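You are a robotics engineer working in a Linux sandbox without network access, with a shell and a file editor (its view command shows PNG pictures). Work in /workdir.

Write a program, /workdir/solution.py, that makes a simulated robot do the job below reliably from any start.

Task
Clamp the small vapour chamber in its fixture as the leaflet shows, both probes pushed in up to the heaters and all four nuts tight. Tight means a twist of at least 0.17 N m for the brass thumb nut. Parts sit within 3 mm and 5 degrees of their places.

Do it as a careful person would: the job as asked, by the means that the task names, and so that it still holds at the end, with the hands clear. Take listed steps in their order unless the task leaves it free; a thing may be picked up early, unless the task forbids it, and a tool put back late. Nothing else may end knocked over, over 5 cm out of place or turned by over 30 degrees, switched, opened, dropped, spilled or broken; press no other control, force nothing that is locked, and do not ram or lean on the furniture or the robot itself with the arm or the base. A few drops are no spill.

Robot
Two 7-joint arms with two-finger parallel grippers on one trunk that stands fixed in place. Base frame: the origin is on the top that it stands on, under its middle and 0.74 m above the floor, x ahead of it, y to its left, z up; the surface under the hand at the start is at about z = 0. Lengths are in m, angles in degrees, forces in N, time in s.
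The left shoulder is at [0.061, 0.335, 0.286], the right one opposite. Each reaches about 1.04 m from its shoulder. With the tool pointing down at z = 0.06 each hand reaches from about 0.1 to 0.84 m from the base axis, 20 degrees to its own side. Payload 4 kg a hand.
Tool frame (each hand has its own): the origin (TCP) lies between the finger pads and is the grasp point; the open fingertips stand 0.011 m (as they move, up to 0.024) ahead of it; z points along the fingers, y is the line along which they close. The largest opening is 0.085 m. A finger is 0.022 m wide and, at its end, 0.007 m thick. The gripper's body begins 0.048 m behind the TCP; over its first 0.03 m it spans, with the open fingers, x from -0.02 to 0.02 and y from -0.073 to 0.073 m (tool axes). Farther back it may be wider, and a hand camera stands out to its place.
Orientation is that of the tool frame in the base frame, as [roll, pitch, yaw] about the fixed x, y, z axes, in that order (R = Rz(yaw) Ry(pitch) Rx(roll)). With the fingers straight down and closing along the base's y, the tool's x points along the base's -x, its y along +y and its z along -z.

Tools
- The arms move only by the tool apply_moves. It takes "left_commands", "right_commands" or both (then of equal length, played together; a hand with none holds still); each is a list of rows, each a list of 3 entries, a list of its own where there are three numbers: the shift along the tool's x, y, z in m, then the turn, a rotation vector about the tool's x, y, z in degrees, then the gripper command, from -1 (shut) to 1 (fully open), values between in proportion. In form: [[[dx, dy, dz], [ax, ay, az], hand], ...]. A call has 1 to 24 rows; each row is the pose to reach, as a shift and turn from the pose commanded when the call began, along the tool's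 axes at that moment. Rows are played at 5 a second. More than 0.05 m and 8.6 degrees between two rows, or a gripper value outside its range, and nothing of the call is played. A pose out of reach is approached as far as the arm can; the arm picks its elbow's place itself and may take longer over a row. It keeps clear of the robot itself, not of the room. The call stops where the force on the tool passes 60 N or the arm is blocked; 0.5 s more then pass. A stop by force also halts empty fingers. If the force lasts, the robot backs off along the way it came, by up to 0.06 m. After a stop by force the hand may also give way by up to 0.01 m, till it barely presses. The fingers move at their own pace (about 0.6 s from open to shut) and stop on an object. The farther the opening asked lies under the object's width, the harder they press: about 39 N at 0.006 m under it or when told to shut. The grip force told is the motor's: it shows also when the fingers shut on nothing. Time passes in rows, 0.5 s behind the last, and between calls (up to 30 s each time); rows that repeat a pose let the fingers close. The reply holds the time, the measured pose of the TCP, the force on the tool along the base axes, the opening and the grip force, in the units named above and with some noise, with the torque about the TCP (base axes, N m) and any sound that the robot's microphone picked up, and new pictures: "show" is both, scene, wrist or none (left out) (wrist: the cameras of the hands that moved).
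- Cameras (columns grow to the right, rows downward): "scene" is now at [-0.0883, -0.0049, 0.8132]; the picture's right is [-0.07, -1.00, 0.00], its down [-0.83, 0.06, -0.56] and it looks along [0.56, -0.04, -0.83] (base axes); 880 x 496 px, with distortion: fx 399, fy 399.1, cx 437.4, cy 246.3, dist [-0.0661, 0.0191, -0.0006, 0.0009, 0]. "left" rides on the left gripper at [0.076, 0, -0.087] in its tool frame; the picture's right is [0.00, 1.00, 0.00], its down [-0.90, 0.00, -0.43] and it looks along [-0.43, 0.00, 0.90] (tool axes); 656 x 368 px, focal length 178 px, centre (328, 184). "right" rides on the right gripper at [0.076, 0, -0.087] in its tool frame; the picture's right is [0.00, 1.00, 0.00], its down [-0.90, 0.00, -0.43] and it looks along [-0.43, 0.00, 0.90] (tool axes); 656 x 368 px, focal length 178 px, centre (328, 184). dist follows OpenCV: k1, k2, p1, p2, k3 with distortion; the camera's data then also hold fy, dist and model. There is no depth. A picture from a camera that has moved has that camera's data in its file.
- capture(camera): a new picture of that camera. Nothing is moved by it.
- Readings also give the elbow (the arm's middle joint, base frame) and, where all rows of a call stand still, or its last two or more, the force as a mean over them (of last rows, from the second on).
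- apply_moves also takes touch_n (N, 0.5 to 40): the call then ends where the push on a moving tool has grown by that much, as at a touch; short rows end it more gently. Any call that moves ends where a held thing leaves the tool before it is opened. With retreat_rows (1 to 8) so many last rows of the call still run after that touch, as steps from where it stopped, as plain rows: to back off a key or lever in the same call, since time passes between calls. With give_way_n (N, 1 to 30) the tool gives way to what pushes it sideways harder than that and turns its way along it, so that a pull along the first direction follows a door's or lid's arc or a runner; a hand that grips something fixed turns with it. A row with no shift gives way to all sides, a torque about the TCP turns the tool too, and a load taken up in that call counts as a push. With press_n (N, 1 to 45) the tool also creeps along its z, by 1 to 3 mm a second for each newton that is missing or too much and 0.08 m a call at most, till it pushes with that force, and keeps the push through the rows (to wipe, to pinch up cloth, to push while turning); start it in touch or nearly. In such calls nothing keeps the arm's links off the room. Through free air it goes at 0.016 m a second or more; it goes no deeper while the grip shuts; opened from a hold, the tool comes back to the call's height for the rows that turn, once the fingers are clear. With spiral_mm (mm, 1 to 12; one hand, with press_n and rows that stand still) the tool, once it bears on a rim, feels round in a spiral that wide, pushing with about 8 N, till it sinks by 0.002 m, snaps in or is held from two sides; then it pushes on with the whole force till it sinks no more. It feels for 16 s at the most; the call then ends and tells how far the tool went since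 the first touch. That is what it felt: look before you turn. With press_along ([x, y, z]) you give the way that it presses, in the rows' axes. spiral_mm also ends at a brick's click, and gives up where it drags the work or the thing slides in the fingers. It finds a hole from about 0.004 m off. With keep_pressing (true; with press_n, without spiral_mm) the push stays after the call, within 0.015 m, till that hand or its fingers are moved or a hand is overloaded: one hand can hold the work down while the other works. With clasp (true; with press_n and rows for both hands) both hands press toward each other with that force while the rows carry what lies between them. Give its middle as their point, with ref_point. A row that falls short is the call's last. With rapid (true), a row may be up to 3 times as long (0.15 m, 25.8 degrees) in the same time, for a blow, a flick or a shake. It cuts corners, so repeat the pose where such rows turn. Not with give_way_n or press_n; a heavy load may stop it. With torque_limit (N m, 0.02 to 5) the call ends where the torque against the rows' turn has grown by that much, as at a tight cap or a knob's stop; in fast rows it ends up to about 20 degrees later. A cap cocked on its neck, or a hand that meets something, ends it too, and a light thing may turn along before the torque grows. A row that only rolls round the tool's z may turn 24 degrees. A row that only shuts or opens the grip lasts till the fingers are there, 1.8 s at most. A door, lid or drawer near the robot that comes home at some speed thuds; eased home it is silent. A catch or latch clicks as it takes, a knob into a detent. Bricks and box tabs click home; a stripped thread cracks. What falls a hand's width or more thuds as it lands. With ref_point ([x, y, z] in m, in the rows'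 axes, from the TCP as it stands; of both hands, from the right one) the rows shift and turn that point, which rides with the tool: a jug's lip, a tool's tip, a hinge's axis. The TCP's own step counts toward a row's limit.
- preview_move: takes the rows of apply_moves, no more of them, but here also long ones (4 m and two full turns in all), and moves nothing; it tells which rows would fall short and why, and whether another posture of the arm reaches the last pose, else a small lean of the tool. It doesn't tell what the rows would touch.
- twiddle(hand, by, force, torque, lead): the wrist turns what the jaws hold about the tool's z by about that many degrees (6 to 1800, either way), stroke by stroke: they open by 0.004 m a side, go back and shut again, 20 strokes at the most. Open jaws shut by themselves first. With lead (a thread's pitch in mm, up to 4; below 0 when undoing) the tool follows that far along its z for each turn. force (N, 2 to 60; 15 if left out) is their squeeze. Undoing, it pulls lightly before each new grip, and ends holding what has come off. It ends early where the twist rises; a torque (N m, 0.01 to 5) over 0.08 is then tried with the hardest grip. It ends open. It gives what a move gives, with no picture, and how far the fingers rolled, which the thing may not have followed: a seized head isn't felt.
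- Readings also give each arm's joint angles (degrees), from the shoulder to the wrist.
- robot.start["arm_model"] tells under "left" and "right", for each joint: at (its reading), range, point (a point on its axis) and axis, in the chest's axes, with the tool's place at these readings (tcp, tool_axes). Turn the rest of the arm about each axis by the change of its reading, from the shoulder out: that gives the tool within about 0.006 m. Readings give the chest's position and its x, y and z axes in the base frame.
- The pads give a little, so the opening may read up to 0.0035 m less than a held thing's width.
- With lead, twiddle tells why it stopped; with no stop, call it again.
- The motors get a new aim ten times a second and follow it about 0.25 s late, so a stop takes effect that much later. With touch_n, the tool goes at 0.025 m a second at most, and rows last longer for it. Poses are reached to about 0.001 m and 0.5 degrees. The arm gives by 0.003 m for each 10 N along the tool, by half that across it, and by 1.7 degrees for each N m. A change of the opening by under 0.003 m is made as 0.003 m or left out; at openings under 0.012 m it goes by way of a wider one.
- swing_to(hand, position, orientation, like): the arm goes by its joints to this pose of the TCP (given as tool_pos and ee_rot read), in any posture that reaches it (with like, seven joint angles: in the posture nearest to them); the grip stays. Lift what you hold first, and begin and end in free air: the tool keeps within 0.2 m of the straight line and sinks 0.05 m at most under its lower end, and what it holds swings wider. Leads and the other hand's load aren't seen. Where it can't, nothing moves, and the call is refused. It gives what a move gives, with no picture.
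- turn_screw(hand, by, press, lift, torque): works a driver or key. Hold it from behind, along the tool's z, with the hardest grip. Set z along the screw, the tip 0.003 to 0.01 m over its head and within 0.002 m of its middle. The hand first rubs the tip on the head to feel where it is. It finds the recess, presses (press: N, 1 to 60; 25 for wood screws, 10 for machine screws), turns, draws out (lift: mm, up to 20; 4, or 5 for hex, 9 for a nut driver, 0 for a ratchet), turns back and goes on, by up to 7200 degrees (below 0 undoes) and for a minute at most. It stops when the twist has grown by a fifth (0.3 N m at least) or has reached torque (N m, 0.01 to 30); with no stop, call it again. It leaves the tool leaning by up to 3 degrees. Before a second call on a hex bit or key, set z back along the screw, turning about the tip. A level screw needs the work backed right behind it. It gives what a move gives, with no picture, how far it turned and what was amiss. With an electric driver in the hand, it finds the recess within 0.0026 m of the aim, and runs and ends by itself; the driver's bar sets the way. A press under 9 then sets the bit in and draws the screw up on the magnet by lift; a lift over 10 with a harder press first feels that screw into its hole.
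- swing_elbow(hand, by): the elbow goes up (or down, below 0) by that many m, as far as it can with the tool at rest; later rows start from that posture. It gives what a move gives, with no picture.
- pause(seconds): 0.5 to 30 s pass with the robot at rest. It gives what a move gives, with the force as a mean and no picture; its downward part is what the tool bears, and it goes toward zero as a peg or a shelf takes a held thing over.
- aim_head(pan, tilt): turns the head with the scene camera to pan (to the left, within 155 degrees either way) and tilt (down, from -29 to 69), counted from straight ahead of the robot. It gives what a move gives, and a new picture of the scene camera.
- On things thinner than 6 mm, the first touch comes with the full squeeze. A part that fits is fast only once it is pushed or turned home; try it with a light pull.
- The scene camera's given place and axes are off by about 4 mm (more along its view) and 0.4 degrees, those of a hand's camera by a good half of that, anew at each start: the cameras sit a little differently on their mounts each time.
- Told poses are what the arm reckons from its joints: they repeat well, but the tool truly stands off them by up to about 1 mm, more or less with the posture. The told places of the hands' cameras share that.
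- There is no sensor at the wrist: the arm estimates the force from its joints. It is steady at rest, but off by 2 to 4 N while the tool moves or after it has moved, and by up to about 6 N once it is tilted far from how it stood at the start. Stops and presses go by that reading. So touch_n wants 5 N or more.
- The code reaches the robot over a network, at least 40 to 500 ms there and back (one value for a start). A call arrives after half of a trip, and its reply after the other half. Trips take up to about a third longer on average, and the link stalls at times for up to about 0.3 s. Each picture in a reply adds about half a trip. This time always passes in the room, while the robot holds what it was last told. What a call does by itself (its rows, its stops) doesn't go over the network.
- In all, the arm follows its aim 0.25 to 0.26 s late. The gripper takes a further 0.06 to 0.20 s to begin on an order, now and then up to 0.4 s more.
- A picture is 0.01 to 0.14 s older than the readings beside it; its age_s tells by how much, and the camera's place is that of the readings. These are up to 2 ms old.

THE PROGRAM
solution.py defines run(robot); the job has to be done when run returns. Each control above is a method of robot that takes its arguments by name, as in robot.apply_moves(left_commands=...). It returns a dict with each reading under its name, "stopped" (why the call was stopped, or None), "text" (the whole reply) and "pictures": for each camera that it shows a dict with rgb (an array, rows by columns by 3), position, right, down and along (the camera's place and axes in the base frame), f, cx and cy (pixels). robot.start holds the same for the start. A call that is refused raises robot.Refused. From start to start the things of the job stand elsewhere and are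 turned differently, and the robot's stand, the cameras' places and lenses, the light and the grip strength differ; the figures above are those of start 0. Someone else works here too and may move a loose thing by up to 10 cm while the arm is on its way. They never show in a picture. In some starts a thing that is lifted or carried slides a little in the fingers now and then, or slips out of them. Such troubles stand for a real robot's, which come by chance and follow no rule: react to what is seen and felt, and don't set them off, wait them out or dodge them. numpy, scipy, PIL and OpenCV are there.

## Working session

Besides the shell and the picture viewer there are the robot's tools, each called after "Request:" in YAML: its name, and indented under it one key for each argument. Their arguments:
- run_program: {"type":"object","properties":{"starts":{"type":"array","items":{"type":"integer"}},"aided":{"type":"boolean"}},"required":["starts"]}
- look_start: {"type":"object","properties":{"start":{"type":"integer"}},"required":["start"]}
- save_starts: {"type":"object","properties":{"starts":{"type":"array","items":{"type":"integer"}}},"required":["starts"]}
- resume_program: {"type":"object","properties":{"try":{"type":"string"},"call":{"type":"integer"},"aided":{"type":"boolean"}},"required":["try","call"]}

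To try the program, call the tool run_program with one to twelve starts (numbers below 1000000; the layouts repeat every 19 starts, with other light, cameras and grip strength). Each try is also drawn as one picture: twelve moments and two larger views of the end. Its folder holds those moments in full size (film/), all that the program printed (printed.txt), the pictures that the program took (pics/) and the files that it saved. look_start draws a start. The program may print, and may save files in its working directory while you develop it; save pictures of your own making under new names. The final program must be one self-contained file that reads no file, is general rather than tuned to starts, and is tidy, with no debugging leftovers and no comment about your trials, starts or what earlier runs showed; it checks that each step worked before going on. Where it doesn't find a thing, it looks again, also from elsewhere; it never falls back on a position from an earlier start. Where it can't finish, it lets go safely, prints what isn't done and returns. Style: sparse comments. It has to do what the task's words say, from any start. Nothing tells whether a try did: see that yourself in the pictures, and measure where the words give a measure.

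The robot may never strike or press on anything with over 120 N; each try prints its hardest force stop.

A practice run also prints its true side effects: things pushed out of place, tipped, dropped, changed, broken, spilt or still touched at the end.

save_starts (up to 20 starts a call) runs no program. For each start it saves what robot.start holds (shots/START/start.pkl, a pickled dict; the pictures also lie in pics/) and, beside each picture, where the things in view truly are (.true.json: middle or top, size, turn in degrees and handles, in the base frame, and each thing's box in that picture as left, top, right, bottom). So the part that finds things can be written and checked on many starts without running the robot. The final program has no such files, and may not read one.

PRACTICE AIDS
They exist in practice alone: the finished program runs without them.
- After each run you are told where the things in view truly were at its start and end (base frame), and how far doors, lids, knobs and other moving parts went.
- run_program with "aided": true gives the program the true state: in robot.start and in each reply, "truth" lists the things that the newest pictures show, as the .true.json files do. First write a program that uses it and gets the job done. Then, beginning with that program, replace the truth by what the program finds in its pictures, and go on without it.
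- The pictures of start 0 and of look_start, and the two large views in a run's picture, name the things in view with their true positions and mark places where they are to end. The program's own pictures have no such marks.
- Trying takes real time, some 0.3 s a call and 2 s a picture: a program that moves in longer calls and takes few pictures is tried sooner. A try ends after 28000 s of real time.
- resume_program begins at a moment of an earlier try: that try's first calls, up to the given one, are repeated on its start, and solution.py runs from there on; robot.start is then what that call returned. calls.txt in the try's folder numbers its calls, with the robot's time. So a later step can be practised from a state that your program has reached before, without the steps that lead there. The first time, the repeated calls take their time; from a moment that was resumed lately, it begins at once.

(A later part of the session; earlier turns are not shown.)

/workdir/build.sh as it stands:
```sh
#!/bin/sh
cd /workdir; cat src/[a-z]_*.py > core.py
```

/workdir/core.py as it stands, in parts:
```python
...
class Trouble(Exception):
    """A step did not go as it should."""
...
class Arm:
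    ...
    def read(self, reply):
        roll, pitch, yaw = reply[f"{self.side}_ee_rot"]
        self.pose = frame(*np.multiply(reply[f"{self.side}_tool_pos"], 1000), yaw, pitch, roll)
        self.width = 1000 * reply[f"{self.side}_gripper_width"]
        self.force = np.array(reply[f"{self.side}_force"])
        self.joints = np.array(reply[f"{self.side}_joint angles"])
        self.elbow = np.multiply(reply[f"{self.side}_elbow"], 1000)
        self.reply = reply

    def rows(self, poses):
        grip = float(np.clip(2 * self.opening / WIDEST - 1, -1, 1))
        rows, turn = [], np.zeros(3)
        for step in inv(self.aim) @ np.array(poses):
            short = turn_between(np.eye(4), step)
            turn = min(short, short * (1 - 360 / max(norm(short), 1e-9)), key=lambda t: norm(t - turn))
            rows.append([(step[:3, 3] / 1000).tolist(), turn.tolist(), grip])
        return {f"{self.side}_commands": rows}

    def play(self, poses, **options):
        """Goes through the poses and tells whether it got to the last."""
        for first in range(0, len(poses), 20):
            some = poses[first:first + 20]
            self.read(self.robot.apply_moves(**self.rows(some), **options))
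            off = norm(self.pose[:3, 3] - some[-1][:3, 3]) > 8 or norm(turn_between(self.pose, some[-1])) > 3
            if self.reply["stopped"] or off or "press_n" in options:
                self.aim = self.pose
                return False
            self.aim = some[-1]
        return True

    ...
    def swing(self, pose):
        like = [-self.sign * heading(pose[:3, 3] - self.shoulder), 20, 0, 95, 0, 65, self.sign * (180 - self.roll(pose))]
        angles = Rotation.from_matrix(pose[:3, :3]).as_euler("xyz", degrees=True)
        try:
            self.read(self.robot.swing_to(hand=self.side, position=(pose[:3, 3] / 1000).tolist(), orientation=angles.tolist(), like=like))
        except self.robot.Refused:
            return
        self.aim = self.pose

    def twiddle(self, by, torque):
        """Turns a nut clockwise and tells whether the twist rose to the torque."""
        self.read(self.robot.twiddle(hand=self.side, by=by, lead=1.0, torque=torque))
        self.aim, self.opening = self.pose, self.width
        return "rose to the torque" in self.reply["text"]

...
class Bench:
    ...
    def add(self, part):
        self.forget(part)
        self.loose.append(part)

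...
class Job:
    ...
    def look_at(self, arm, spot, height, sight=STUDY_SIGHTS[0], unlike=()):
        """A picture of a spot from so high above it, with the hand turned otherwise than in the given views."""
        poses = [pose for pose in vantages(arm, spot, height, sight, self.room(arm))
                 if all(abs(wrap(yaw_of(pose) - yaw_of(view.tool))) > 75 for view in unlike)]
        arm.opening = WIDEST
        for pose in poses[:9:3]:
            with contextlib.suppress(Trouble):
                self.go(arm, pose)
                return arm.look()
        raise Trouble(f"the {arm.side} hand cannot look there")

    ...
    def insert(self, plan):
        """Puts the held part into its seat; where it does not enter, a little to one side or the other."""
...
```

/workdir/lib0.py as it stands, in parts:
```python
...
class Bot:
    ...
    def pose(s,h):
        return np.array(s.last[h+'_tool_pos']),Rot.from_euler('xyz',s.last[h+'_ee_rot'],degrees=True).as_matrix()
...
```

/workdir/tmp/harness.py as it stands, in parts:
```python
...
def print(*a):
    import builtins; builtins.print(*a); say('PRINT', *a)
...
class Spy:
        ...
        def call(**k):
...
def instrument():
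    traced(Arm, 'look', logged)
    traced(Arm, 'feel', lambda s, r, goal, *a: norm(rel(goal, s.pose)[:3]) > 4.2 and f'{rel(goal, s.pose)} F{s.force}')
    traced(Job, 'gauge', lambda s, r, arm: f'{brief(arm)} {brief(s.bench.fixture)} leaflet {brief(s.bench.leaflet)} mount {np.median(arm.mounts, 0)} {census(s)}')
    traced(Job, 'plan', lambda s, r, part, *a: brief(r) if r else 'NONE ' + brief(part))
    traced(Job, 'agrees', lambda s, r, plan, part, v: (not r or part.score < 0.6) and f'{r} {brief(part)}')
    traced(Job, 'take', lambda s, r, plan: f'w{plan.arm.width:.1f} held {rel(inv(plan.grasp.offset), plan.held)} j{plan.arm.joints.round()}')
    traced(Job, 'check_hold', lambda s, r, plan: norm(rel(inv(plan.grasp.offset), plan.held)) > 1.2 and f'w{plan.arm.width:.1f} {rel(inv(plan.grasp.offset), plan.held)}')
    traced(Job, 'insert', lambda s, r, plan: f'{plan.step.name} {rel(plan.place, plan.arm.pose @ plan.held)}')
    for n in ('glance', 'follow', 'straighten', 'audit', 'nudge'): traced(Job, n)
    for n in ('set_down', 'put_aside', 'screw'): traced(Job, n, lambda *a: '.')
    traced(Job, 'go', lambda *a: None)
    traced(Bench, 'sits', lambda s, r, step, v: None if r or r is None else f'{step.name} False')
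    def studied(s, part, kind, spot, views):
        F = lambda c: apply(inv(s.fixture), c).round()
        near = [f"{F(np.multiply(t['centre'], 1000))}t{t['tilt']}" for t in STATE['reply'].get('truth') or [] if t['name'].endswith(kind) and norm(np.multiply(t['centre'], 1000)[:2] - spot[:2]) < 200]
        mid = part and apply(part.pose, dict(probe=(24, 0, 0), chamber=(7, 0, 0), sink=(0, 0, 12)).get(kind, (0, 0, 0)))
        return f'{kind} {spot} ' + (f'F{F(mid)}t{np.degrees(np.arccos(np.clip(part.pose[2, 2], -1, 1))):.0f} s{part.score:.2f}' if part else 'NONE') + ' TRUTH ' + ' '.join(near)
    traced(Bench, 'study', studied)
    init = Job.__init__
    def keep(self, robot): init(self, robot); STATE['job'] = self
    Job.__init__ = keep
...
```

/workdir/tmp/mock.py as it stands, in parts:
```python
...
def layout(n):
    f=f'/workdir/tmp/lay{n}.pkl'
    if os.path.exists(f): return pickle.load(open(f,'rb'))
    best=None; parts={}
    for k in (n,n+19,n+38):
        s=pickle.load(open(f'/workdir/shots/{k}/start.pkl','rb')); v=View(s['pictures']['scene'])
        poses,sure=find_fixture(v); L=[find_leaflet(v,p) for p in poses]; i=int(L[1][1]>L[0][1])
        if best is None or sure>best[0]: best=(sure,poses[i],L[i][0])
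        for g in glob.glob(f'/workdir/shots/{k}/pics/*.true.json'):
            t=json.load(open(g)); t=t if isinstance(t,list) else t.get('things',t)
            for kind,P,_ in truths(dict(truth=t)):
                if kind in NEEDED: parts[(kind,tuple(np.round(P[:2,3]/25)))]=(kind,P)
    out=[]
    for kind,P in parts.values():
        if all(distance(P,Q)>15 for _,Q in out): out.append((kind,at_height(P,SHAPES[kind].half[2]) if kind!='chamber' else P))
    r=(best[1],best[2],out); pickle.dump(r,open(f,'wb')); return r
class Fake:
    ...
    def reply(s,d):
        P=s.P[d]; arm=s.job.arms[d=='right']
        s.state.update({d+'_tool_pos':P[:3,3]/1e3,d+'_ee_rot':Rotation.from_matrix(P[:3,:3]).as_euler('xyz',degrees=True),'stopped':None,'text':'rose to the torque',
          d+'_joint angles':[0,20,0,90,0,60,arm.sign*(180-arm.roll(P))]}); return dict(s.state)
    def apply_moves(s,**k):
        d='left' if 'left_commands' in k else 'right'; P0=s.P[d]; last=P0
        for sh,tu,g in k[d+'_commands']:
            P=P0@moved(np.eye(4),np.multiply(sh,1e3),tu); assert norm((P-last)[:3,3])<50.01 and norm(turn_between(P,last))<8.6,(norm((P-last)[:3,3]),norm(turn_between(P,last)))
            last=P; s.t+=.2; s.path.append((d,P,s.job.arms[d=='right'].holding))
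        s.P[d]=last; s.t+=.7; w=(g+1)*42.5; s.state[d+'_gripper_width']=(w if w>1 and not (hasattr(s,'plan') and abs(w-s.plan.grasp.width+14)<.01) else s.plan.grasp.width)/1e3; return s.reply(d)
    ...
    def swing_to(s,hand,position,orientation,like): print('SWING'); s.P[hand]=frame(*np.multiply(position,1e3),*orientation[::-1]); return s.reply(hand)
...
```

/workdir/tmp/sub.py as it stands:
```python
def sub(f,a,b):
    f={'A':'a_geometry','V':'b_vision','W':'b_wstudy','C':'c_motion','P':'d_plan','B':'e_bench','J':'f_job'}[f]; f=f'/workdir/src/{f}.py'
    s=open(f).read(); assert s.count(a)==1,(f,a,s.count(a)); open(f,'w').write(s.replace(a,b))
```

```bash
cd /workdir; export OMP_NUM_THREADS=1; (timeout 570 python3 tmp/mock.py 0 1 2 3 4 5 6 7 8 9 > tmp/m1.txt 2>&1 & timeout 570 python3 tmp/mock.py 10 11 12 13 14 15 16 17 18 > tmp/m2.txt 2>&1; wait); cat tmp/m1.txt tmp/m2.txt | grep -v "audit views 3" | cut -c1-130 | tr '\n' '|' | sed 's/|layout/\nlayout/g; s/  */ /g'
```

```text
layout 0 15| heater [925. -48.] left cost 19.2 tilt 45.0 45.0 w 20 to [725. 107. 12.] rows 13| robot 448 cpu 25
layout 1 15| chamber [751. -18.] right cost 14.4 tilt 15.0 15.0 w 80 to [682. 16. 2.] rows 6| sink [ 866. -177.] right cost 15.4 tilt 15.0 15.0 w 50 to [321. 34. 4.] rows 36| robot 462 cpu 28
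layout 2 15| robot 431 cpu 21
layout 3 15| nut [ 227. -426.] right cost 10.8 tilt 15.0 15.0 w 25 to [ 304. -412. 8.] rows 6| robot 449 cpu 27
layout 4 15|LOCATE chamber [383. 222. 14.]| chamber [383. 222.] left cost 6.3 tilt 0.0 0.0 w 50 to [292. 186. 2.] rows 11|LOCATE chamber [292. 186. 2.]| robot 435 cpu 24
layout 5 15| nut [ 152. -297.] left cost 14.7 tilt 15.0 15.0 w 25 to [ 206. -240. 8.] rows 6| robot 478 cpu 27
layout 6 15| robot 412 cpu 22
layout 7 15| robot 461 cpu 21
layout 8 15| robot 446 cpu 22
layout 9 15| cradle [900. 90.] left cost 14.6 tilt 30.0 30.0 w 80 to [577. 106. 9.] rows 20| sink [ 833. -114.] right cost 11.8 tilt 30.0 30.0 w 80 to [695. 42. 4.] rows 15| robot 462 cpu 25
layout 10 15|LOCATE chamber [353. 191. 11.]| chamber [353. 191.] left cost 8.0 tilt 0.0 0.0 w 50 to [288. 130. 2.] rows 7|LOCATE chamber [288. 130. 2.]| robot 430 cpu 25
layout 11 15|LOCATE chamber [359. 225. 12.]| chamber [359. 225.] left cost 10.3 tilt 0.0 0.0 w 80 to [288. 190. 2.] rows 18|LOCATE chamber [288. 190. 2.]| robot 436 cpu 26
layout 12 15| robot 417 cpu 20
layout 13 15|LOCATE chamber [258. 49. 10.]| chamber [258. 49.] right cost 5.9 tilt 0.0 0.0 w 80 to [314. -12. 2.] rows 11|LOCATE chamber [314. -12. 2.]| nut [799. 3.] left cost 12.6 tilt 15.0 15.0 w 25 to [673. 30. 8.] rows 8| nut [822. 286.] left cost 12.3 tilt 8.0 8.0 w 25 to [608. 178. 8.] rows 22| nut [ 857. -125.] right cost 16.2 tilt 30.0 30.0 w 25 to [644. -1. 8.] rows 14| robot 522 cpu 39
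layout 14 15| robot 403 cpu 24
layout 15 15| cradle [ 55. 181.] right cost 11.0 tilt 15.0 15.0 w 50 to [202. -16. 9.] rows 17|LOCATE chamber [407. 194. 10.]| chamber [407. 194.] left cost 10.0 tilt 0.0 0.0 w 50 to [292. 194. 2.] rows 18|LOCATE chamber [292. 194. 2.]| nut [ 115. -150.] left cost 11.8 tilt 8.0 8.0 w 25 to [202. -76. 8.] rows 7| robot 481 cpu 31
layout 16 15| robot 434 cpu 23
layout 17 15| robot 414 cpu 21
layout 18 15|LOCATE chamber [396. 147. 15.]| chamber [396. 147.] left cost 9.7 tilt 0.0 0.0 w 50 to [288. 94. 2.] rows 10|LOCATE chamber [288. 94. 2.]| nut [ 171. -398.] left cost 16.6 tilt 15.0 15.0 w 25 to [ 288. -236. 8.] rows 11| robot 468 cpu 27|
```

```bash
cd /workdir; cat > tmp/e1.py <<'EOF'
import sys; sys.path.insert(0,'/workdir/tmp')
from sub import sub
sub('C','''    def rows(self, poses):''','''    def call(self, control, **arguments):
        try:
            self.read(control(**arguments))
        except self.robot.Refused as refusal:
            raise Trouble(f"the robot refused a call ({refusal})") from refusal

    def rows(self, poses):''')
sub('C','''self.read(self.robot.apply_moves(**self.rows(some), **options))''','''self.call(self.robot.apply_moves, **self.rows(some), **options)''')
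sub('C','''        try:
            self.read(self.robot.swing_to(hand=self.side, position=(pose[:3, 3] / 1000).tolist(), orientation=angles.tolist(), like=like))
        except self.robot.Refused:
            return
        self.aim = self.pose
''','''        with contextlib.suppress(Trouble):
            self.call(self.robot.swing_to, hand=self.side, position=(pose[:3, 3] / 1000).tolist(), orientation=angles.tolist(), like=like)
            self.aim = self.pose
''')
sub('C','''self.read(self.robot.twiddle(hand=self.side, by=by, lead=1.0, torque=torque))''','''self.call(self.robot.twiddle, hand=self.side, by=by, lead=1.0, torque=torque)''')
sub('C','''        self.force = np.array(reply[f"{self.side}_force"])
''','')
sub('C','''        self.elbow = np.multiply(reply[f"{self.side}_elbow"], 1000)
''','')
s=open('/workdir/tmp/harness.py').read()
s=s.replace("F{s.force}","F{s.reply[s.side + \"_force\"]}")
open('/workdir/tmp/harness.py','w').write(s)
EOF
python3 tmp/e1.py; sh build.sh; python3 - <<'EOF'
import re,ast
s=open('/workdir/core.py').read(); t=ast.parse(s)
names=set()
for n in ast.walk(t):
    if isinstance(n,(ast.FunctionDef,ast.ClassDef)): names.add(n.name)
    if isinstance(n,ast.Attribute) and isinstance(n.ctx,ast.Store): names.add(n.attr)
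    if isinstance(n,ast.Name) and isinstance(n.ctx,ast.Store): names.add(n.id)
print([n for n in names if len(re.findall(r'\b'+n+r'\b',s))<2])
print(max(map(len,s.split('\n'))), sum(len(l)>130 for l in s.split('\n')), len(s.split('\n')))
EOF
grep -n "\.force\|\.elbow" core.py; OMP_NUM_THREADS=1 python3 tmp/mock.py 2; cp core.py solution.py; cp -r src tmp/src_v7
```

```text
[]
142 10 2070
layout 2 15
   audit views 3
   robot 431 cpu 23
```

Request:
run_program:
  starts: [100,101,102,103,104,105,106,107,108,109,110,111]

```text
start 100: the program ran to its end; ended at 1778 s after 602 calls; force stops 0; side effects: none; picture: runs/024_start100/film.png
truly, at the start (base frame, m): heater cradle middle [0.13, -0.027, 0.009], turned -60.0 degrees; copper heater middle [0.418, 0.216, 0.012], turned -102.0 degrees; thermocouple probe middle [0.199, 0.116, 0.008], turned 89.0 degrees; copper heater middle [0.086, 0.091, 0.012], turned 107.0 degrees; thermocouple probe middle [0.422, -0.053, 0.008], turned -26.0 degrees; small vapour chamber middle [0.419, 0.107, 0.002], turned -91.0 degrees; flanged heat sink middle [0.248, 0.339, 0.016], turned -135.0 degrees; spacer sleeve middle [0.351, -0.263, 0.013], turned -99.0 degrees; spacer sleeve middle [0.168, -0.375, 0.013], turned -10.0 degrees; spacer sleeve middle [0.319, -0.37, 0.013], turned -52.0 degrees; spacer sleeve middle [0.44, -0.423, 0.013], turned 117.0 degrees; brass thumb nut middle [0.152, -0.297, 0.009], turned 88.0 degrees; brass thumb nut middle [0.493, -0.433, 0.009], turned -121.0 degrees; brass thumb nut middle [0.179, -0.197, 0.009], turned 0.0 degrees; brass thumb nut middle [0.229, -0.358, 0.009], turned -4.0 degrees; test stack leaflet middle [0.568, -0.054, 0.133], turned -88.0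 degrees
truly, at the end (base frame, m): heater cradle middle [0.321, -0.089, 0.021], turned -90.0 degrees; thermocouple probe middle [0.271, -0.069, 0.02], turned -89.0 degrees; thermocouple probe middle [0.271, -0.11, 0.02], turned -90.0 degrees; flanged heat sink middle [0.321, -0.089, 0.061], turned -90.0 degrees; spacer sleeve middle [0.292, -0.028, 0.066], turned -55.0 degrees; spacer sleeve middle [0.348, -0.028, 0.066], turned 36.0 degrees; spacer sleeve middle [0.348, -0.152, 0.066], turned -20.0 degrees; spacer sleeve middle [0.292, -0.151, 0.066], turned -167.0 degrees; brass thumb nut middle [0.348, -0.028, 0.088], turned 101.0 degrees; brass thumb nut middle [0.292, -0.152, 0.088], turned -93.0 degrees; brass thumb nut middle [0.292, -0.028, 0.088], turned -2.0 degrees; brass thumb nut middle [0.348, -0.152, 0.088], turned -4.0 degrees
The stack is built and clamped.

start 101: the program ran to its end; ended at 1526 s after 562 calls; force stops 0; side effects: none; picture: runs/024_start101/film.png
truly, at the start (base frame, m): heater cradle middle [0.202, 0.136, 0.009], turned -125.0 degrees; copper heater middle [0.272, 0.401, 0.012], turned 112.0 degrees; thermocouple probe middle [0.317, -0.159, 0.008], turned 170.0 degrees; copper heater middle [0.308, 0.255, 0.012], turned -153.0 degrees; thermocouple probe middle [0.4, -0.153, 0.008], turned 15.0 degrees; small vapour chamber middle [0.451, 0.174, 0.002], turned -90.0 degrees; flanged heat sink middle [0.428, 0.361, 0.016], turned -16.0 degrees; spacer sleeve middle [0.303, -0.299, 0.013], turned -100.0 degrees; spacer sleeve middle [0.328, 0.154, 0.013], turned 135.0 degrees; spacer sleeve middle [0.213, -0.179, 0.013], turned 161.0 degrees; spacer sleeve middle [0.436, 0.013, 0.013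], turned 40.0 degrees; brass thumb nut middle [0.361, -0.366, 0.009], turned 100.0 degrees; brass thumb nut middle [0.456, 0.071, 0.009], turned -77.0 degrees; brass thumb nut middle [0.496, -0.318, 0.009], turned -21.0 degrees; brass thumb nut middle [0.206, -0.127, 0.009], turned -5.0 degrees; test stack leaflet middle [0.61, 0.022, 0.133], turned -92.0 degrees
truly, at the end (base frame, m): heater cradle middle [0.37, 0.01, 0.021], turned -90.0 degrees; thermocouple probe middle [0.321, 0.03, 0.02], turned -90.0 degrees; thermocouple probe middle [0.321, -0.011, 0.02], turned -90.0 degrees; flanged heat sink middle [0.37, 0.009, 0.061], turned -90.0 degrees; spacer sleeve middle [0.342, -0.052, 0.066], turned -82.0 degrees; spacer sleeve middle [0.342, 0.072, 0.066], turned 137.0 degrees; spacer sleeve middle [0.398, -0.052, 0.066], turned 162.0 degrees; spacer sleeve middle [0.398, 0.072, 0.066], turned 156.0 degrees; brass thumb nut middle [0.342, -0.052, 0.088], turned 130.0 degrees; brass thumb nut middle [0.342, 0.072, 0.088], turned -100.0 degrees; brass thumb nut middle [0.398, 0.072, 0.088], turned 6.0 degrees; brass thumb nut middle [0.398, -0.052, 0.088], turned 13.0 degrees
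Trying again: the part has slipped out of the fingers.
The stack is built and clamped.

start 102: the program ran to its end; ended at 1753 s after 657 calls; force stops 0; side effects: none; picture: runs/024_start102/film.png
truly, at the start (base frame, m): heater cradle middle [0.108, -0.031, 0.009], turned -18.0 degrees; copper heater middle [0.321, 0.311, 0.012], turned -11.0 degrees; thermocouple probe middle [0.399, -0.212, 0.008], turned -178.0 degrees; copper heater middle [0.199, 0.156, 0.012], turned -77.0 degrees; thermocouple probe middle [0.365, -0.402, 0.008], turned -109.0 degrees; small vapour chamber middle [0.411, 0.098, 0.002], turned -70.0 degrees; flanged heat sink middle [0.406, 0.279, 0.016], turned -92.0 degrees; spacer sleeve middle [0.223, -0.45, 0.013], turned 81.0 degrees; spacer sleeve middle [0.379, -0.459, 0.013], turned -78.0 degrees; spacer sleeve middle [0.148, -0.224, 0.013], turned 107.0 degrees; spacer sleeve middle [0.334, -0.502, 0.013], turned -20.0 degrees; brass thumb nut middle [0.544, -0.417, 0.009], turned 123.0 degrees; brass thumb nut middle [0.419, -0.084, 0.009], turned -11.0 degrees; brass thumb nut middle [0.186, -0.169, 0.009], turned 158.0 degrees; brass thumb nut middle [0.362, -0.302, 0.009], turned -92.0 degrees; test stack leaflet middle [0.569, -0.114, 0.133], turned -90.0 degrees
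truly, at the end (base frame, m): heater cradle middle [0.32, -0.09, 0.021], turned 90.0 degrees; thermocouple probe middle [0.271, -0.07, 0.02], turned -90.0 degrees; thermocouple probe middle [0.271, -0.11, 0.02], turned -90.0 degrees; flanged heat sink middle [0.32, -0.091, 0.061], turned -90.0 degrees; spacer sleeve middle [0.348, -0.028, 0.066], turned -158.0 degrees; spacer sleeve middle [0.348, -0.152, 0.066], turned -19.0 degrees; spacer sleeve middle [0.292, -0.028, 0.066], turned -162.0 degrees; spacer sleeve middle [0.292, -0.153, 0.066], turned 56.0 degrees; brass thumb nut middle [0.292, -0.152, 0.088], turned 156.0 degrees; brass thumb nut middle [0.292, -0.028, 0.088], turned -27.0 degrees; brass thumb nut middle [0.348, -0.028, 0.088], turned 137.0 degrees; brass thumb nut middle [0.348, -0.152, 0.088], turned -78.0 degrees
Trying again: the part has slipped out of the fingers.
Trying again: the part has slipped out of the fingers.
The stack is built and clamped.

start 103: the program ran to its end; ended at 2559 s after 569 calls; force stops 0; side effects: none; picture: runs/024_start103/film.png
truly, at the start (base frame, m): heater cradle middle [0.193, 0.173, 0.009], turned -132.0 degrees; copper heater middle [0.292, 0.168, 0.012], turned 96.0 degrees; thermocouple probe middle [0.308, -0.168, 0.008], turned 67.0 degrees; copper heater middle [0.308, 0.291, 0.012], turned -113.0 degrees; thermocouple probe middle [0.086, -0.063, 0.008], turned 37.0 degrees; small vapour chamber middle [0.442, 0.186, 0.002], turned -72.0 degrees; flanged heat sink middle [0.484, 0.364, 0.016], turned 170.0 degrees; spacer sleeve middle [0.1, -0.233, 0.013], turned 9.0 degrees; spacer sleeve middle [0.101, -0.14, 0.013], turned 98.0 degrees; spacer sleeve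 middle [0.152, -0.074, 0.013], turned -96.0 degrees; spacer sleeve middle [0.453, -0.022, 0.013], turned 93.0 degrees; brass thumb nut middle [0.495, -0.283, 0.009], turned -52.0 degrees; brass thumb nut middle [0.296, -0.249, 0.009], turned 89.0 degrees; brass thumb nut middle [0.392, -0.257, 0.009], turned -112.0 degrees; brass thumb nut middle [0.473, -0.167, 0.009], turned 37.0 degrees; test stack leaflet middle [0.621, 0.027, 0.133], turned -89.0 degrees
truly, at the end (base frame, m): heater cradle middle [0.37, 0.01, 0.021], turned -90.0 degrees; thermocouple probe middle [0.321, -0.01, 0.02], turned -90.0 degrees; thermocouple probe middle [0.321, 0.031, 0.02], turned -90.0 degrees; flanged heat sink middle [0.37, 0.01, 0.061], turned 90.0 degrees; spacer sleeve middle [0.342, -0.052, 0.066], turned 53.0 degrees; spacer sleeve middle [0.398, 0.072, 0.066], turned 158.0 degrees; spacer sleeve middle [0.398, -0.052, 0.066], turned -67.0 degrees; spacer sleeve middle [0.341, 0.072, 0.066], turned 64.0 degrees; brass thumb nut middle [0.342, -0.052, 0.088], turned -26.0 degrees; brass thumb nut middle [0.398, 0.072, 0.088], turned 104.0 degrees; brass thumb nut middle [0.398, -0.052, 0.088], turned -90.0 degrees; brass thumb nut middle [0.342, 0.072, 0.088], turned 24.0 degrees
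The probe 1 is not seen in its seat.
The stack is built and clamped.

start 104: the program ran to its end; ended at 1909 s after 651 calls; force stops 0; side effects: none; picture: runs/024_start104/film.png
truly, at the start (base frame, m): heater cradle middle [0.9, 0.09, 0.009], turned 70.0 degrees; copper heater middle [0.724, -0.187, 0.012], turned -160.0 degrees; thermocouple probe middle [0.338, 0.128, 0.008], turned 18.0 degrees; copper heater middle [0.676, 0.107, 0.012], turned 100.0 degrees; thermocouple probe middle [0.058, -0.125, 0.008], turned 85.0 degrees; small vapour chamber middle [0.683, -0.005, 0.002], turned 150.0 degrees; flanged heat sink middle [0.833, -0.114, 0.016], turned 65.0 degrees; spacer sleeve middle [0.562, -0.16, 0.013], turned -123.0 degrees; spacer sleeve middle [0.171, -0.053, 0.013], turned -153.0 degrees; spacer sleeve middle [0.256, -0.067, 0.013], turned -178.0 degrees; spacer sleeve middle [0.128, -0.062, 0.013], turned 114.0 degrees; brass thumb nut middle [0.228, -0.116, 0.009], turned -96.0 degrees; brass thumb nut middle [0.43, 0.166, 0.009], turned -68.0 degrees; brass thumb nut middle [0.372, -0.068, 0.009], turned 101.0 degrees; brass thumb nut middle [0.391, 0.034, 0.009], turned -78.0 degrees; test stack leaflet middle [0.474, -0.304, 0.133], turned 177.0 degrees
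truly, at the end (base frame, m): thermocouple probe middle [0.53, -0.02, 0.02], turned 179.0 degrees; thermocouple probe middle [0.49, -0.021, 0.02], turned -180.0 degrees; flanged heat sink middle [0.511, -0.07, 0.061], turned 0.0 degrees; spacer sleeve middle [0.572, -0.042, 0.066], turned -32.0 degrees; spacer sleeve middle [0.572, -0.098, 0.066], turned -167.0 degrees; spacer sleeve middle [0.448, -0.098, 0.066], turned 137.0 degrees; spacer sleeve middle [0.448, -0.041, 0.066], turned 68.0 degrees; brass thumb nut middle [0.448, -0.042, 0.088], turned -125.0 degrees; brass thumb nut middle [0.572, -0.098, 0.088], turned -116.0 degrees; brass thumb nut middle [0.448, -0.098, 0.088], turned 72.0 degrees; brass thumb nut middle [0.572, -0.042, 0.088], turned -95.0 degrees; wiring chart middle [0.51, -0.561, 0.133], turned 0.0 degrees; test stack leaflet middle [0.474, -0.304, 0.133], turned 177.0 degrees
Trying again: the probe is caught.
Trying again: the probe is caught.
The stack is built and clamped.

start 105: the program ran to its end; ended at 2406 s after 510 calls; force stops 0; side effects: none; picture: runs/024_start105/film.png
truly, at the start (base frame, m): heater cradle middle [0.28, 0.326, 0.009], turned 166.0 degrees; copper heater middle [0.289, 0.162, 0.012], turned 28.0 degrees; thermocouple probe middle [0.42, 0.066, 0.008], turned 88.0 degrees; copper heater middle [0.138, 0.219, 0.012], turned -59.0 degrees; thermocouple probe middle [0.176, 0.05, 0.008], turned 168.0 degrees; small vapour chamber middle [0.354, 0.184, 0.011], turned -81.0 degrees; flanged heat sink middle [0.43, 0.341, 0.016], turned 11.0 degrees; spacer sleeve middle [0.465, -0.028, 0.013], turned -130.0 degrees; spacer sleeve middle [0.249, -0.358, 0.013], turned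 69.0 degrees; spacer sleeve middle [0.445, -0.334, 0.013], turned -114.0 degrees; spacer sleeve middle [0.316, -0.218, 0.013], turned -177.0 degrees; brass thumb nut middle [0.479, -0.12, 0.009], turned 35.0 degrees; brass thumb nut middle [0.237, -0.126, 0.009], turned -69.0 degrees; brass thumb nut middle [0.401, -0.175, 0.009], turned 157.0 degrees; brass thumb nut middle [0.328, -0.27, 0.009], turned -117.0 degrees; test stack leaflet middle [0.611, -0.003, 0.133], turned -90.0 degrees
truly, at the end (base frame, m): heater cradle middle [0.371, -0.04, 0.021], turned 90.0 degrees; thermocouple probe middle [0.321, -0.059, 0.02], turned -90.0 degrees; thermocouple probe middle [0.321, -0.02, 0.02], turned -91.0 degrees; flanged heat sink middle [0.371, -0.04, 0.061], turned -90.0 degrees; spacer sleeve middle [0.342, 0.022, 0.066], turned -56.0 degrees; spacer sleeve middle [0.341, -0.102, 0.066], turned 158.0 degrees; spacer sleeve middle [0.398, 0.022, 0.066], turned -69.0 degrees; spacer sleeve middle [0.398, -0.101, 0.066], turned -177.0 degrees; brass thumb nut middle [0.342, 0.022, 0.088], turned 56.0 degrees; brass thumb nut middle [0.398, 0.022, 0.088], turned -87.0 degrees; brass thumb nut middle [0.398, -0.102, 0.088], turned 133.0 degrees; brass thumb nut middle [0.342, -0.102, 0.088], turned -104.0 degrees
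The stack is built and clamped.

start 106: the program ran to its end; ended at 1698 s after 562 calls; force stops 0; side effects: none; picture: runs/024_start106/film.png
truly, at the start (base frame, m): heater cradle middle [0.247, 0.201, 0.009], turned -150.0 degrees; copper heater middle [0.088, 0.077, 0.012], turned 49.0 degrees; thermocouple probe middle [0.162, 0.079, 0.008], turned 112.0 degrees; copper heater middle [0.347, 0.402, 0.012], turned 48.0 degrees; thermocouple probe middle [0.212, -0.106, 0.008], turned 115.0 degrees; small vapour chamber middle [0.359, 0.218, 0.012], turned -91.0 degrees; flanged heat sink middle [0.565, 0.358, 0.016], turned -36.0 degrees; spacer sleeve middle [0.331, -0.256, 0.013], turned 64.0 degrees; spacer sleeve middle [0.369, -0.338, 0.013], turned 150.0 degrees; spacer sleeve middle [0.46, -0.457, 0.013], turned 66.0 degrees; spacer sleeve middle [0.294, -0.286, 0.013], turned -128.0 degrees; brass thumb nut middle [0.339, -0.177, 0.009], turned -92.0 degrees; brass thumb nut middle [0.244, -0.202, 0.009], turned 180.0 degrees; brass thumb nut middle [0.168, -0.004, 0.009], turned -63.0 degrees; brass thumb nut middle [0.241, -0.263, 0.009], turned 117.0 degrees; test stack leaflet middle [0.544, -0.019, 0.133], turned -94.0 degrees
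truly, at the end (base frame, m): heater cradle middle [0.37, 0.01, 0.021], turned -90.0 degrees; thermocouple probe middle [0.321, -0.01, 0.02], turned -90.0 degrees; thermocouple probe middle [0.321, 0.031, 0.02], turned -90.0 degrees; flanged heat sink middle [0.371, 0.009, 0.061], turned -90.0 degrees; spacer sleeve middle [0.342, 0.072, 0.066], turned 110.0 degrees; spacer sleeve middle [0.398, 0.072, 0.066], turned -160.0 degrees; spacer sleeve middle [0.342, -0.052, 0.066], turned 126.0 degrees; spacer sleeve middle [0.398, -0.052, 0.066], turned -38.0 degrees; brass thumb nut middle [0.398, -0.052, 0.088], turned -177.0 degrees; brass thumb nut middle [0.398, 0.072, 0.088], turned -167.0 degrees; brass thumb nut middle [0.342, 0.072, 0.088], turned -94.0 degrees; brass thumb nut middle [0.342, -0.052, 0.088], turned 116.0 degrees
Trying again: the fingers closed to 0 mm on the heater.
The stack is built and clamped.

start 107: the program ran to its end; ended at 2126 s after 579 calls; force stops 0; side effects: none; picture: runs/024_start107/film.png
truly, at the start (base frame, m): heater cradle middle [0.714, 0.251, 0.009], turned -123.0 degrees; copper heater middle [0.646, 0.076, 0.012], turned -121.0 degrees; thermocouple probe middle [0.284, 0.092, 0.008], turned -178.0 degrees; copper heater middle [0.574, -0.173, 0.012], turned 67.0 degrees; thermocouple probe middle [0.113, -0.056, 0.008], turned -155.0 degrees; small vapour chamber middle [0.63, -0.02, 0.002], turned -178.0 degrees; flanged heat sink middle [0.788, -0.151, 0.016], turned -170.0 degrees; spacer sleeve middle [0.098, 0.017, 0.013], turned 50.0 degrees; spacer sleeve middle [0.071, -0.145, 0.013], turned -146.0 degrees; spacer sleeve middle [0.236, -0.04, 0.013], turned 158.0 degrees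; spacer sleeve middle [0.232, 0.077, 0.013], turned 40.0 degrees; brass thumb nut middle [0.399, 0.092, 0.009], turned -121.0 degrees; brass thumb nut middle [0.293, 0.209, 0.009], turned -1.0 degrees; brass thumb nut middle [0.169, -0.059, 0.009], turned -13.0 degrees; brass thumb nut middle [0.169, -0.169, 0.009], turned -86.0 degrees; test stack leaflet middle [0.415, -0.32, 0.133], turned -179.0 degrees
truly, at the end (base frame, m): thermocouple probe middle [0.431, -0.021, 0.02], turned -180.0 degrees; thermocouple probe middle [0.391, -0.021, 0.02], turned 180.0 degrees; flanged heat sink middle [0.411, -0.071, 0.061], turned -180.0 degrees; spacer sleeve middle [0.348, -0.042, 0.066], turned 50.0 degrees; spacer sleeve middle [0.472, -0.098, 0.066], turned 155.0 degrees; spacer sleeve middle [0.472, -0.042, 0.066], turned 127.0 degrees; spacer sleeve middle [0.348, -0.098, 0.066], turned 11.0 degrees; brass thumb nut middle [0.472, -0.042, 0.088], turned -152.0 degrees; brass thumb nut middle [0.348, -0.042, 0.088], turned -48.0 degrees; brass thumb nut middle [0.348, -0.098, 0.088], turned -54.0 degrees; brass thumb nut middle [0.472, -0.098, 0.088], turned -68.0 degrees; wiring chart middle [0.41, -0.561, 0.133], turned 0.0 degrees; test stack leaflet middle [0.415, -0.32, 0.133], turned -179.0 degrees
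The stack is built and clamped.

start 108: the program ran to its end; ended at 1697 s after 608 calls; force stops 0; side effects: none; picture: runs/024_start108/film.png
truly, at the start (base frame, m): heater cradle middle [0.326, -0.081, 0.009], turned -150.0 degrees; copper heater middle [0.115, 0.161, 0.012], turned 18.0 degrees; thermocouple probe middle [0.632, 0.057, 0.008], turned 10.0 degrees; copper heater middle [0.379, 0.151, 0.012], turned 89.0 degrees; thermocouple probe middle [0.693, -0.094, 0.008], turned 134.0 degrees; small vapour chamber middle [0.265, 0.05, 0.01], turned 5.0 degrees; flanged heat sink middle [0.175, -0.175, 0.016], turned -122.0 degrees; spacer sleeve middle [0.799, 0.137, 0.013], turned 61.0 degrees; spacer sleeve middle [0.655, -0.021, 0.013], turned -80.0 degrees; spacer sleeve middle [0.534, 0.163, 0.013], turned -95.0 degrees; spacer sleeve middle [0.451, -0.186, 0.013], turned -116.0 degrees; brass thumb nut middle [0.459, 0.174, 0.009], turned 109.0 degrees; brass thumb nut middle [0.799, 0.003, 0.009], turned 68.0 degrees; brass thumb nut middle [0.822, 0.286, 0.009], turned 10.0 degrees; brass thumb nut middle [0.857, -0.125, 0.009], turned -34.0 degrees; test stack leaflet middle [0.433, 0.319, 0.133], turned 0.0 degrees
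truly, at the end (base frame, m): heater cradle middle [0.49, 0.07, 0.021], turned 180.0 degrees; thermocouple probe middle [0.47, 0.02, 0.02], turned 0.0 degrees; thermocouple probe middle [0.51, 0.021, 0.02], turned 0.0 degrees; flanged heat sink middle [0.491, 0.07, 0.061], turned 0.0 degrees; spacer sleeve middle [0.552, 0.041, 0.066], turned 75.0 degrees; spacer sleeve middle [0.551, 0.098, 0.066], turned -79.0 degrees; spacer sleeve middle [0.428, 0.042, 0.066], turned -141.0 degrees; spacer sleeve middle [0.428, 0.097, 0.066], turned -102.0 degrees; brass thumb nut middle [0.428, 0.042, 0.088], turned 76.0 degrees; brass thumb nut middle [0.552, 0.098, 0.088], turned 69.0 degrees; brass thumb nut middle [0.428, 0.098, 0.088], turned -65.0 degrees; brass thumb nut middle [0.552, 0.042, 0.088], turned -36.0 degrees; wiring chart middle [0.49, 0.561, 0.133], turned 180.0 degrees; test stack leaflet middle [0.433, 0.319, 0.133], turned 0.0 degrees
The stack is built and clamped.

start 109: the program ran to its end; ended at 2319 s after 563 calls; force stops 0; side effects: none; picture: runs/024_start109/film.png
truly, at the start (base frame, m): heater cradle middle [0.178, 0.163, 0.009], turned -177.0 degrees; copper heater middle [0.269, 0.471, 0.012], turned 93.0 degrees; thermocouple probe middle [0.269, -0.185, 0.008], turned 57.0 degrees; copper heater middle [0.44, 0.298, 0.012], turned 18.0 degrees; thermocouple probe middle [0.197, -0.08, 0.008], turned 174.0 degrees; small vapour chamber middle [0.326, 0.293, 0.002], turned -97.0 degrees; flanged heat sink middle [0.499, 0.471, 0.016], turned -118.0 degrees; spacer sleeve middle [0.451, 0.106, 0.013], turned -154.0 degrees; spacer sleeve middle [0.316, 0.202, 0.013], turned 34.0 degrees; spacer sleeve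 middle [0.366, -0.196, 0.013], turned -10.0 degrees; spacer sleeve middle [0.342, -0.138, 0.013], turned -127.0 degrees; brass thumb nut middle [0.463, -0.263, 0.009], turned 149.0 degrees; brass thumb nut middle [0.432, -0.123, 0.009], turned 124.0 degrees; brass thumb nut middle [0.49, -0.349, 0.009], turned -58.0 degrees; brass thumb nut middle [0.331, -0.302, 0.009], turned 95.0 degrees; test stack leaflet middle [0.62, 0.075, 0.133], turned -89.0 degrees
truly, at the end (base frame, m): heater cradle middle [0.37, 0.06, 0.021], turned 90.0 degrees; thermocouple probe middle [0.321, 0.04, 0.02], turned -90.0 degrees; thermocouple probe middle [0.321, 0.08, 0.02], turned -90.0 degrees; flanged heat sink middle [0.371, 0.06, 0.061], turned -90.0 degrees; spacer sleeve middle [0.398, -0.002, 0.066], turned 160.0 degrees; spacer sleeve middle [0.342, 0.122, 0.066], turned 20.0 degrees; spacer sleeve middle [0.342, -0.002, 0.066], turned 21.0 degrees; spacer sleeve middle [0.398, 0.122, 0.066], turned -98.0 degrees; brass thumb nut middle [0.398, -0.002, 0.088], turned 163.0 degrees; brass thumb nut middle [0.342, 0.122, 0.088], turned 134.0 degrees; brass thumb nut middle [0.342, -0.002, 0.088], turned -28.0 degrees; brass thumb nut middle [0.398, 0.122, 0.088], turned 123.0 degrees
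The stack is built and clamped.

start 110: the program ran to its end; ended at 2802 s after 1504 calls; force stops 0; side effects: none; picture: runs/024_start110/film.png
truly, at the start (base frame, m): heater cradle middle [0.055, 0.181, 0.009], turned 7.0 degrees; copper heater middle [0.136, 0.119, 0.012], turned 111.0 degrees; thermocouple probe middle [0.132, 0.07, 0.008], turned 103.0 degrees; copper heater middle [0.225, 0.174, 0.012], turned 67.0 degrees; thermocouple probe middle [0.578, -0.278, 0.008], turned -101.0 degrees; small vapour chamber middle [0.407, 0.187, 0.01], turned -89.0 degrees; flanged heat sink middle [0.594, 0.322, 0.016], turned 157.0 degrees; spacer sleeve middle [0.398, -0.36, 0.013], turned 84.0 degrees; spacer sleeve middle [0.193, -0.22, 0.013], turned -114.0 degrees; spacer sleeve middle [0.407, -0.107, 0.013], turned -52.0 degrees; spacer sleeve middle [0.23, -0.333, 0.013], turned -69.0 degrees; brass thumb nut middle [0.115, -0.15, 0.009], turned 36.0 degrees; brass thumb nut middle [0.435, -0.287, 0.009], turned 60.0 degrees; brass thumb nut middle [0.309, -0.113, 0.009], turned 2.0 degrees; brass thumb nut middle [0.305, -0.237, 0.009], turned -134.0 degrees; test stack leaflet middle [0.564, 0.014, 0.133], turned -90.0 degrees
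truly, at the end (base frame, m): heater cradle middle [0.37, 0.01, 0.021], turned -90.0 degrees; thermocouple probe middle [0.32, 0.03, 0.02], turned -90.0 degrees; thermocouple probe middle [0.321, -0.01, 0.02], turned -90.0 degrees; flanged heat sink middle [0.37, 0.01, 0.061], turned 90.0 degrees; spacer sleeve middle [0.342, -0.052, 0.066], turned 84.0 degrees; spacer sleeve middle [0.398, -0.052, 0.066], turned 97.0 degrees; spacer sleeve middle [0.342, 0.071, 0.066], turned -65.0 degrees; spacer sleeve middle [0.398, 0.072, 0.066], turned -68.0 degrees; brass thumb nut middle [0.398, 0.072, 0.088], turned -146.0 degrees; brass thumb nut middle [0.342, -0.052, 0.091], turned 8.0 degrees; brass thumb nut middle [0.342, 0.072, 0.088], turned 109.0 degrees; brass thumb nut middle [0.398, -0.052, 0.092], turned -67.0 degrees
The probe 1 is not seen in its seat.
Trying again: the chamber does not go in.
The probe 1 is not seen in its seat.
Trying again: the part has slipped out of the fingers.
Trying again: the part has slipped out of the fingers.
Trying again: the part has slipped out of the fingers.
Trying again: the part has slipped out of the fingers.
Trying again: the fingers closed to 16 mm on the nut.
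The probe 2 is not seen in its seat.
Trying again: the probe is caught.
Trying again: the part has slipped out of the fingers.
Trying again: the part has slipped out of the fingers.
Trying again: the fingers closed to 0 mm on the probe.
Trying again: the part has slipped out of the fingers.
The probe 1 is not seen in its seat.
The stack is built and clamped.

start 111: the program ran to its end; ended at 1678 s after 529 calls; force stops 0; side effects: none; picture: runs/024_start111/film.png
truly, at the start (base frame, m): heater cradle middle [0.187, 0.034, 0.009], turned 102.0 degrees; copper heater middle [0.259, 0.315, 0.012], turned -100.0 degrees; thermocouple probe middle [0.351, -0.198, 0.008], turned 175.0 degrees; copper heater middle [0.325, 0.235, 0.012], turned 79.0 degrees; thermocouple probe middle [0.193, -0.207, 0.008], turned 160.0 degrees; small vapour chamber middle [0.447, 0.193, 0.002], turned -112.0 degrees; flanged heat sink middle [0.526, 0.387, 0.016], turned 84.0 degrees; spacer sleeve middle [0.468, -0.171, 0.013], turned -18.0 degrees; spacer sleeve middle [0.483, 0.111, 0.013], turned -55.0 degrees; spacer sleeve middle [0.381, -0.343, 0.013], turned -87.0 degrees; spacer sleeve middle [0.313, -0.427, 0.013], turned -168.0 degrees; brass thumb nut middle [0.404, -0.128, 0.009], turned 151.0 degrees; brass thumb nut middle [0.472, -0.025, 0.009], turned -94.0 degrees; brass thumb nut middle [0.286, -0.34, 0.009], turned 151.0 degrees; brass thumb nut middle [0.378, -0.292, 0.009], turned 148.0 degrees; test stack leaflet middle [0.614, 0.01, 0.133], turned -90.0 degrees
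truly, at the end (base frame, m): heater cradle middle [0.37, 0.01, 0.021], turned 90.0 degrees; thermocouple probe middle [0.321, -0.01, 0.02], turned -90.0 degrees; thermocouple probe middle [0.321, 0.03, 0.02], turned -90.0 degrees; flanged heat sink middle [0.371, 0.01, 0.061], turned 90.0 degrees; spacer sleeve middle [0.398, -0.052, 0.066], turned -4.0 degrees; spacer sleeve middle [0.342, 0.073, 0.066], turned -69.0 degrees; spacer sleeve middle [0.398, 0.072, 0.066], turned -87.0 degrees; spacer sleeve middle [0.342, -0.052, 0.066], turned -109.0 degrees; brass thumb nut middle [0.398, -0.052, 0.088], turned 155.0 degrees; brass thumb nut middle [0.342, 0.072, 0.088], turned -92.0 degrees; brass thumb nut middle [0.342, -0.052, 0.088], turned 150.0 degrees; brass thumb nut middle [0.398, 0.072, 0.088], turned -180.0 degrees
The stack is built and clamped.
```

```bash
cd /workdir; grep -n "twiddle" runs/024_start110/calls.txt | cut -c1-200; tail -3 runs/024_start110/calls.txt | cut -c1-200
```

```text
1035:1035 1610.6 s twiddle
1036:1036 1672.3 s twiddle
1037:1037 1708.3 s twiddle
1059:1059 1789.0 s twiddle
1060:1060 1801.1 s twiddle
1104:1104 1927.6 s twiddle
1105:1105 1999.0 s twiddle
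1106:1106 2035.0 s twiddle
1133:1133 2112.3 s twiddle
1147:1147 2146.7 s twiddle
1161:1161 2181.9 s twiddle
1175:1175 2212.3 s twiddle
1189:1189 2246.8 s twiddle
1204:1204 2278.4 s twiddle
1218:1218 2328.6 s twiddle
1232:1232 2359.9 s twiddle
1246:1246 2429.0 s twiddle
1502 2797.7 s apply_moves
1503 2801.2 s apply_moves
1504 2802.3 s apply_moves
```

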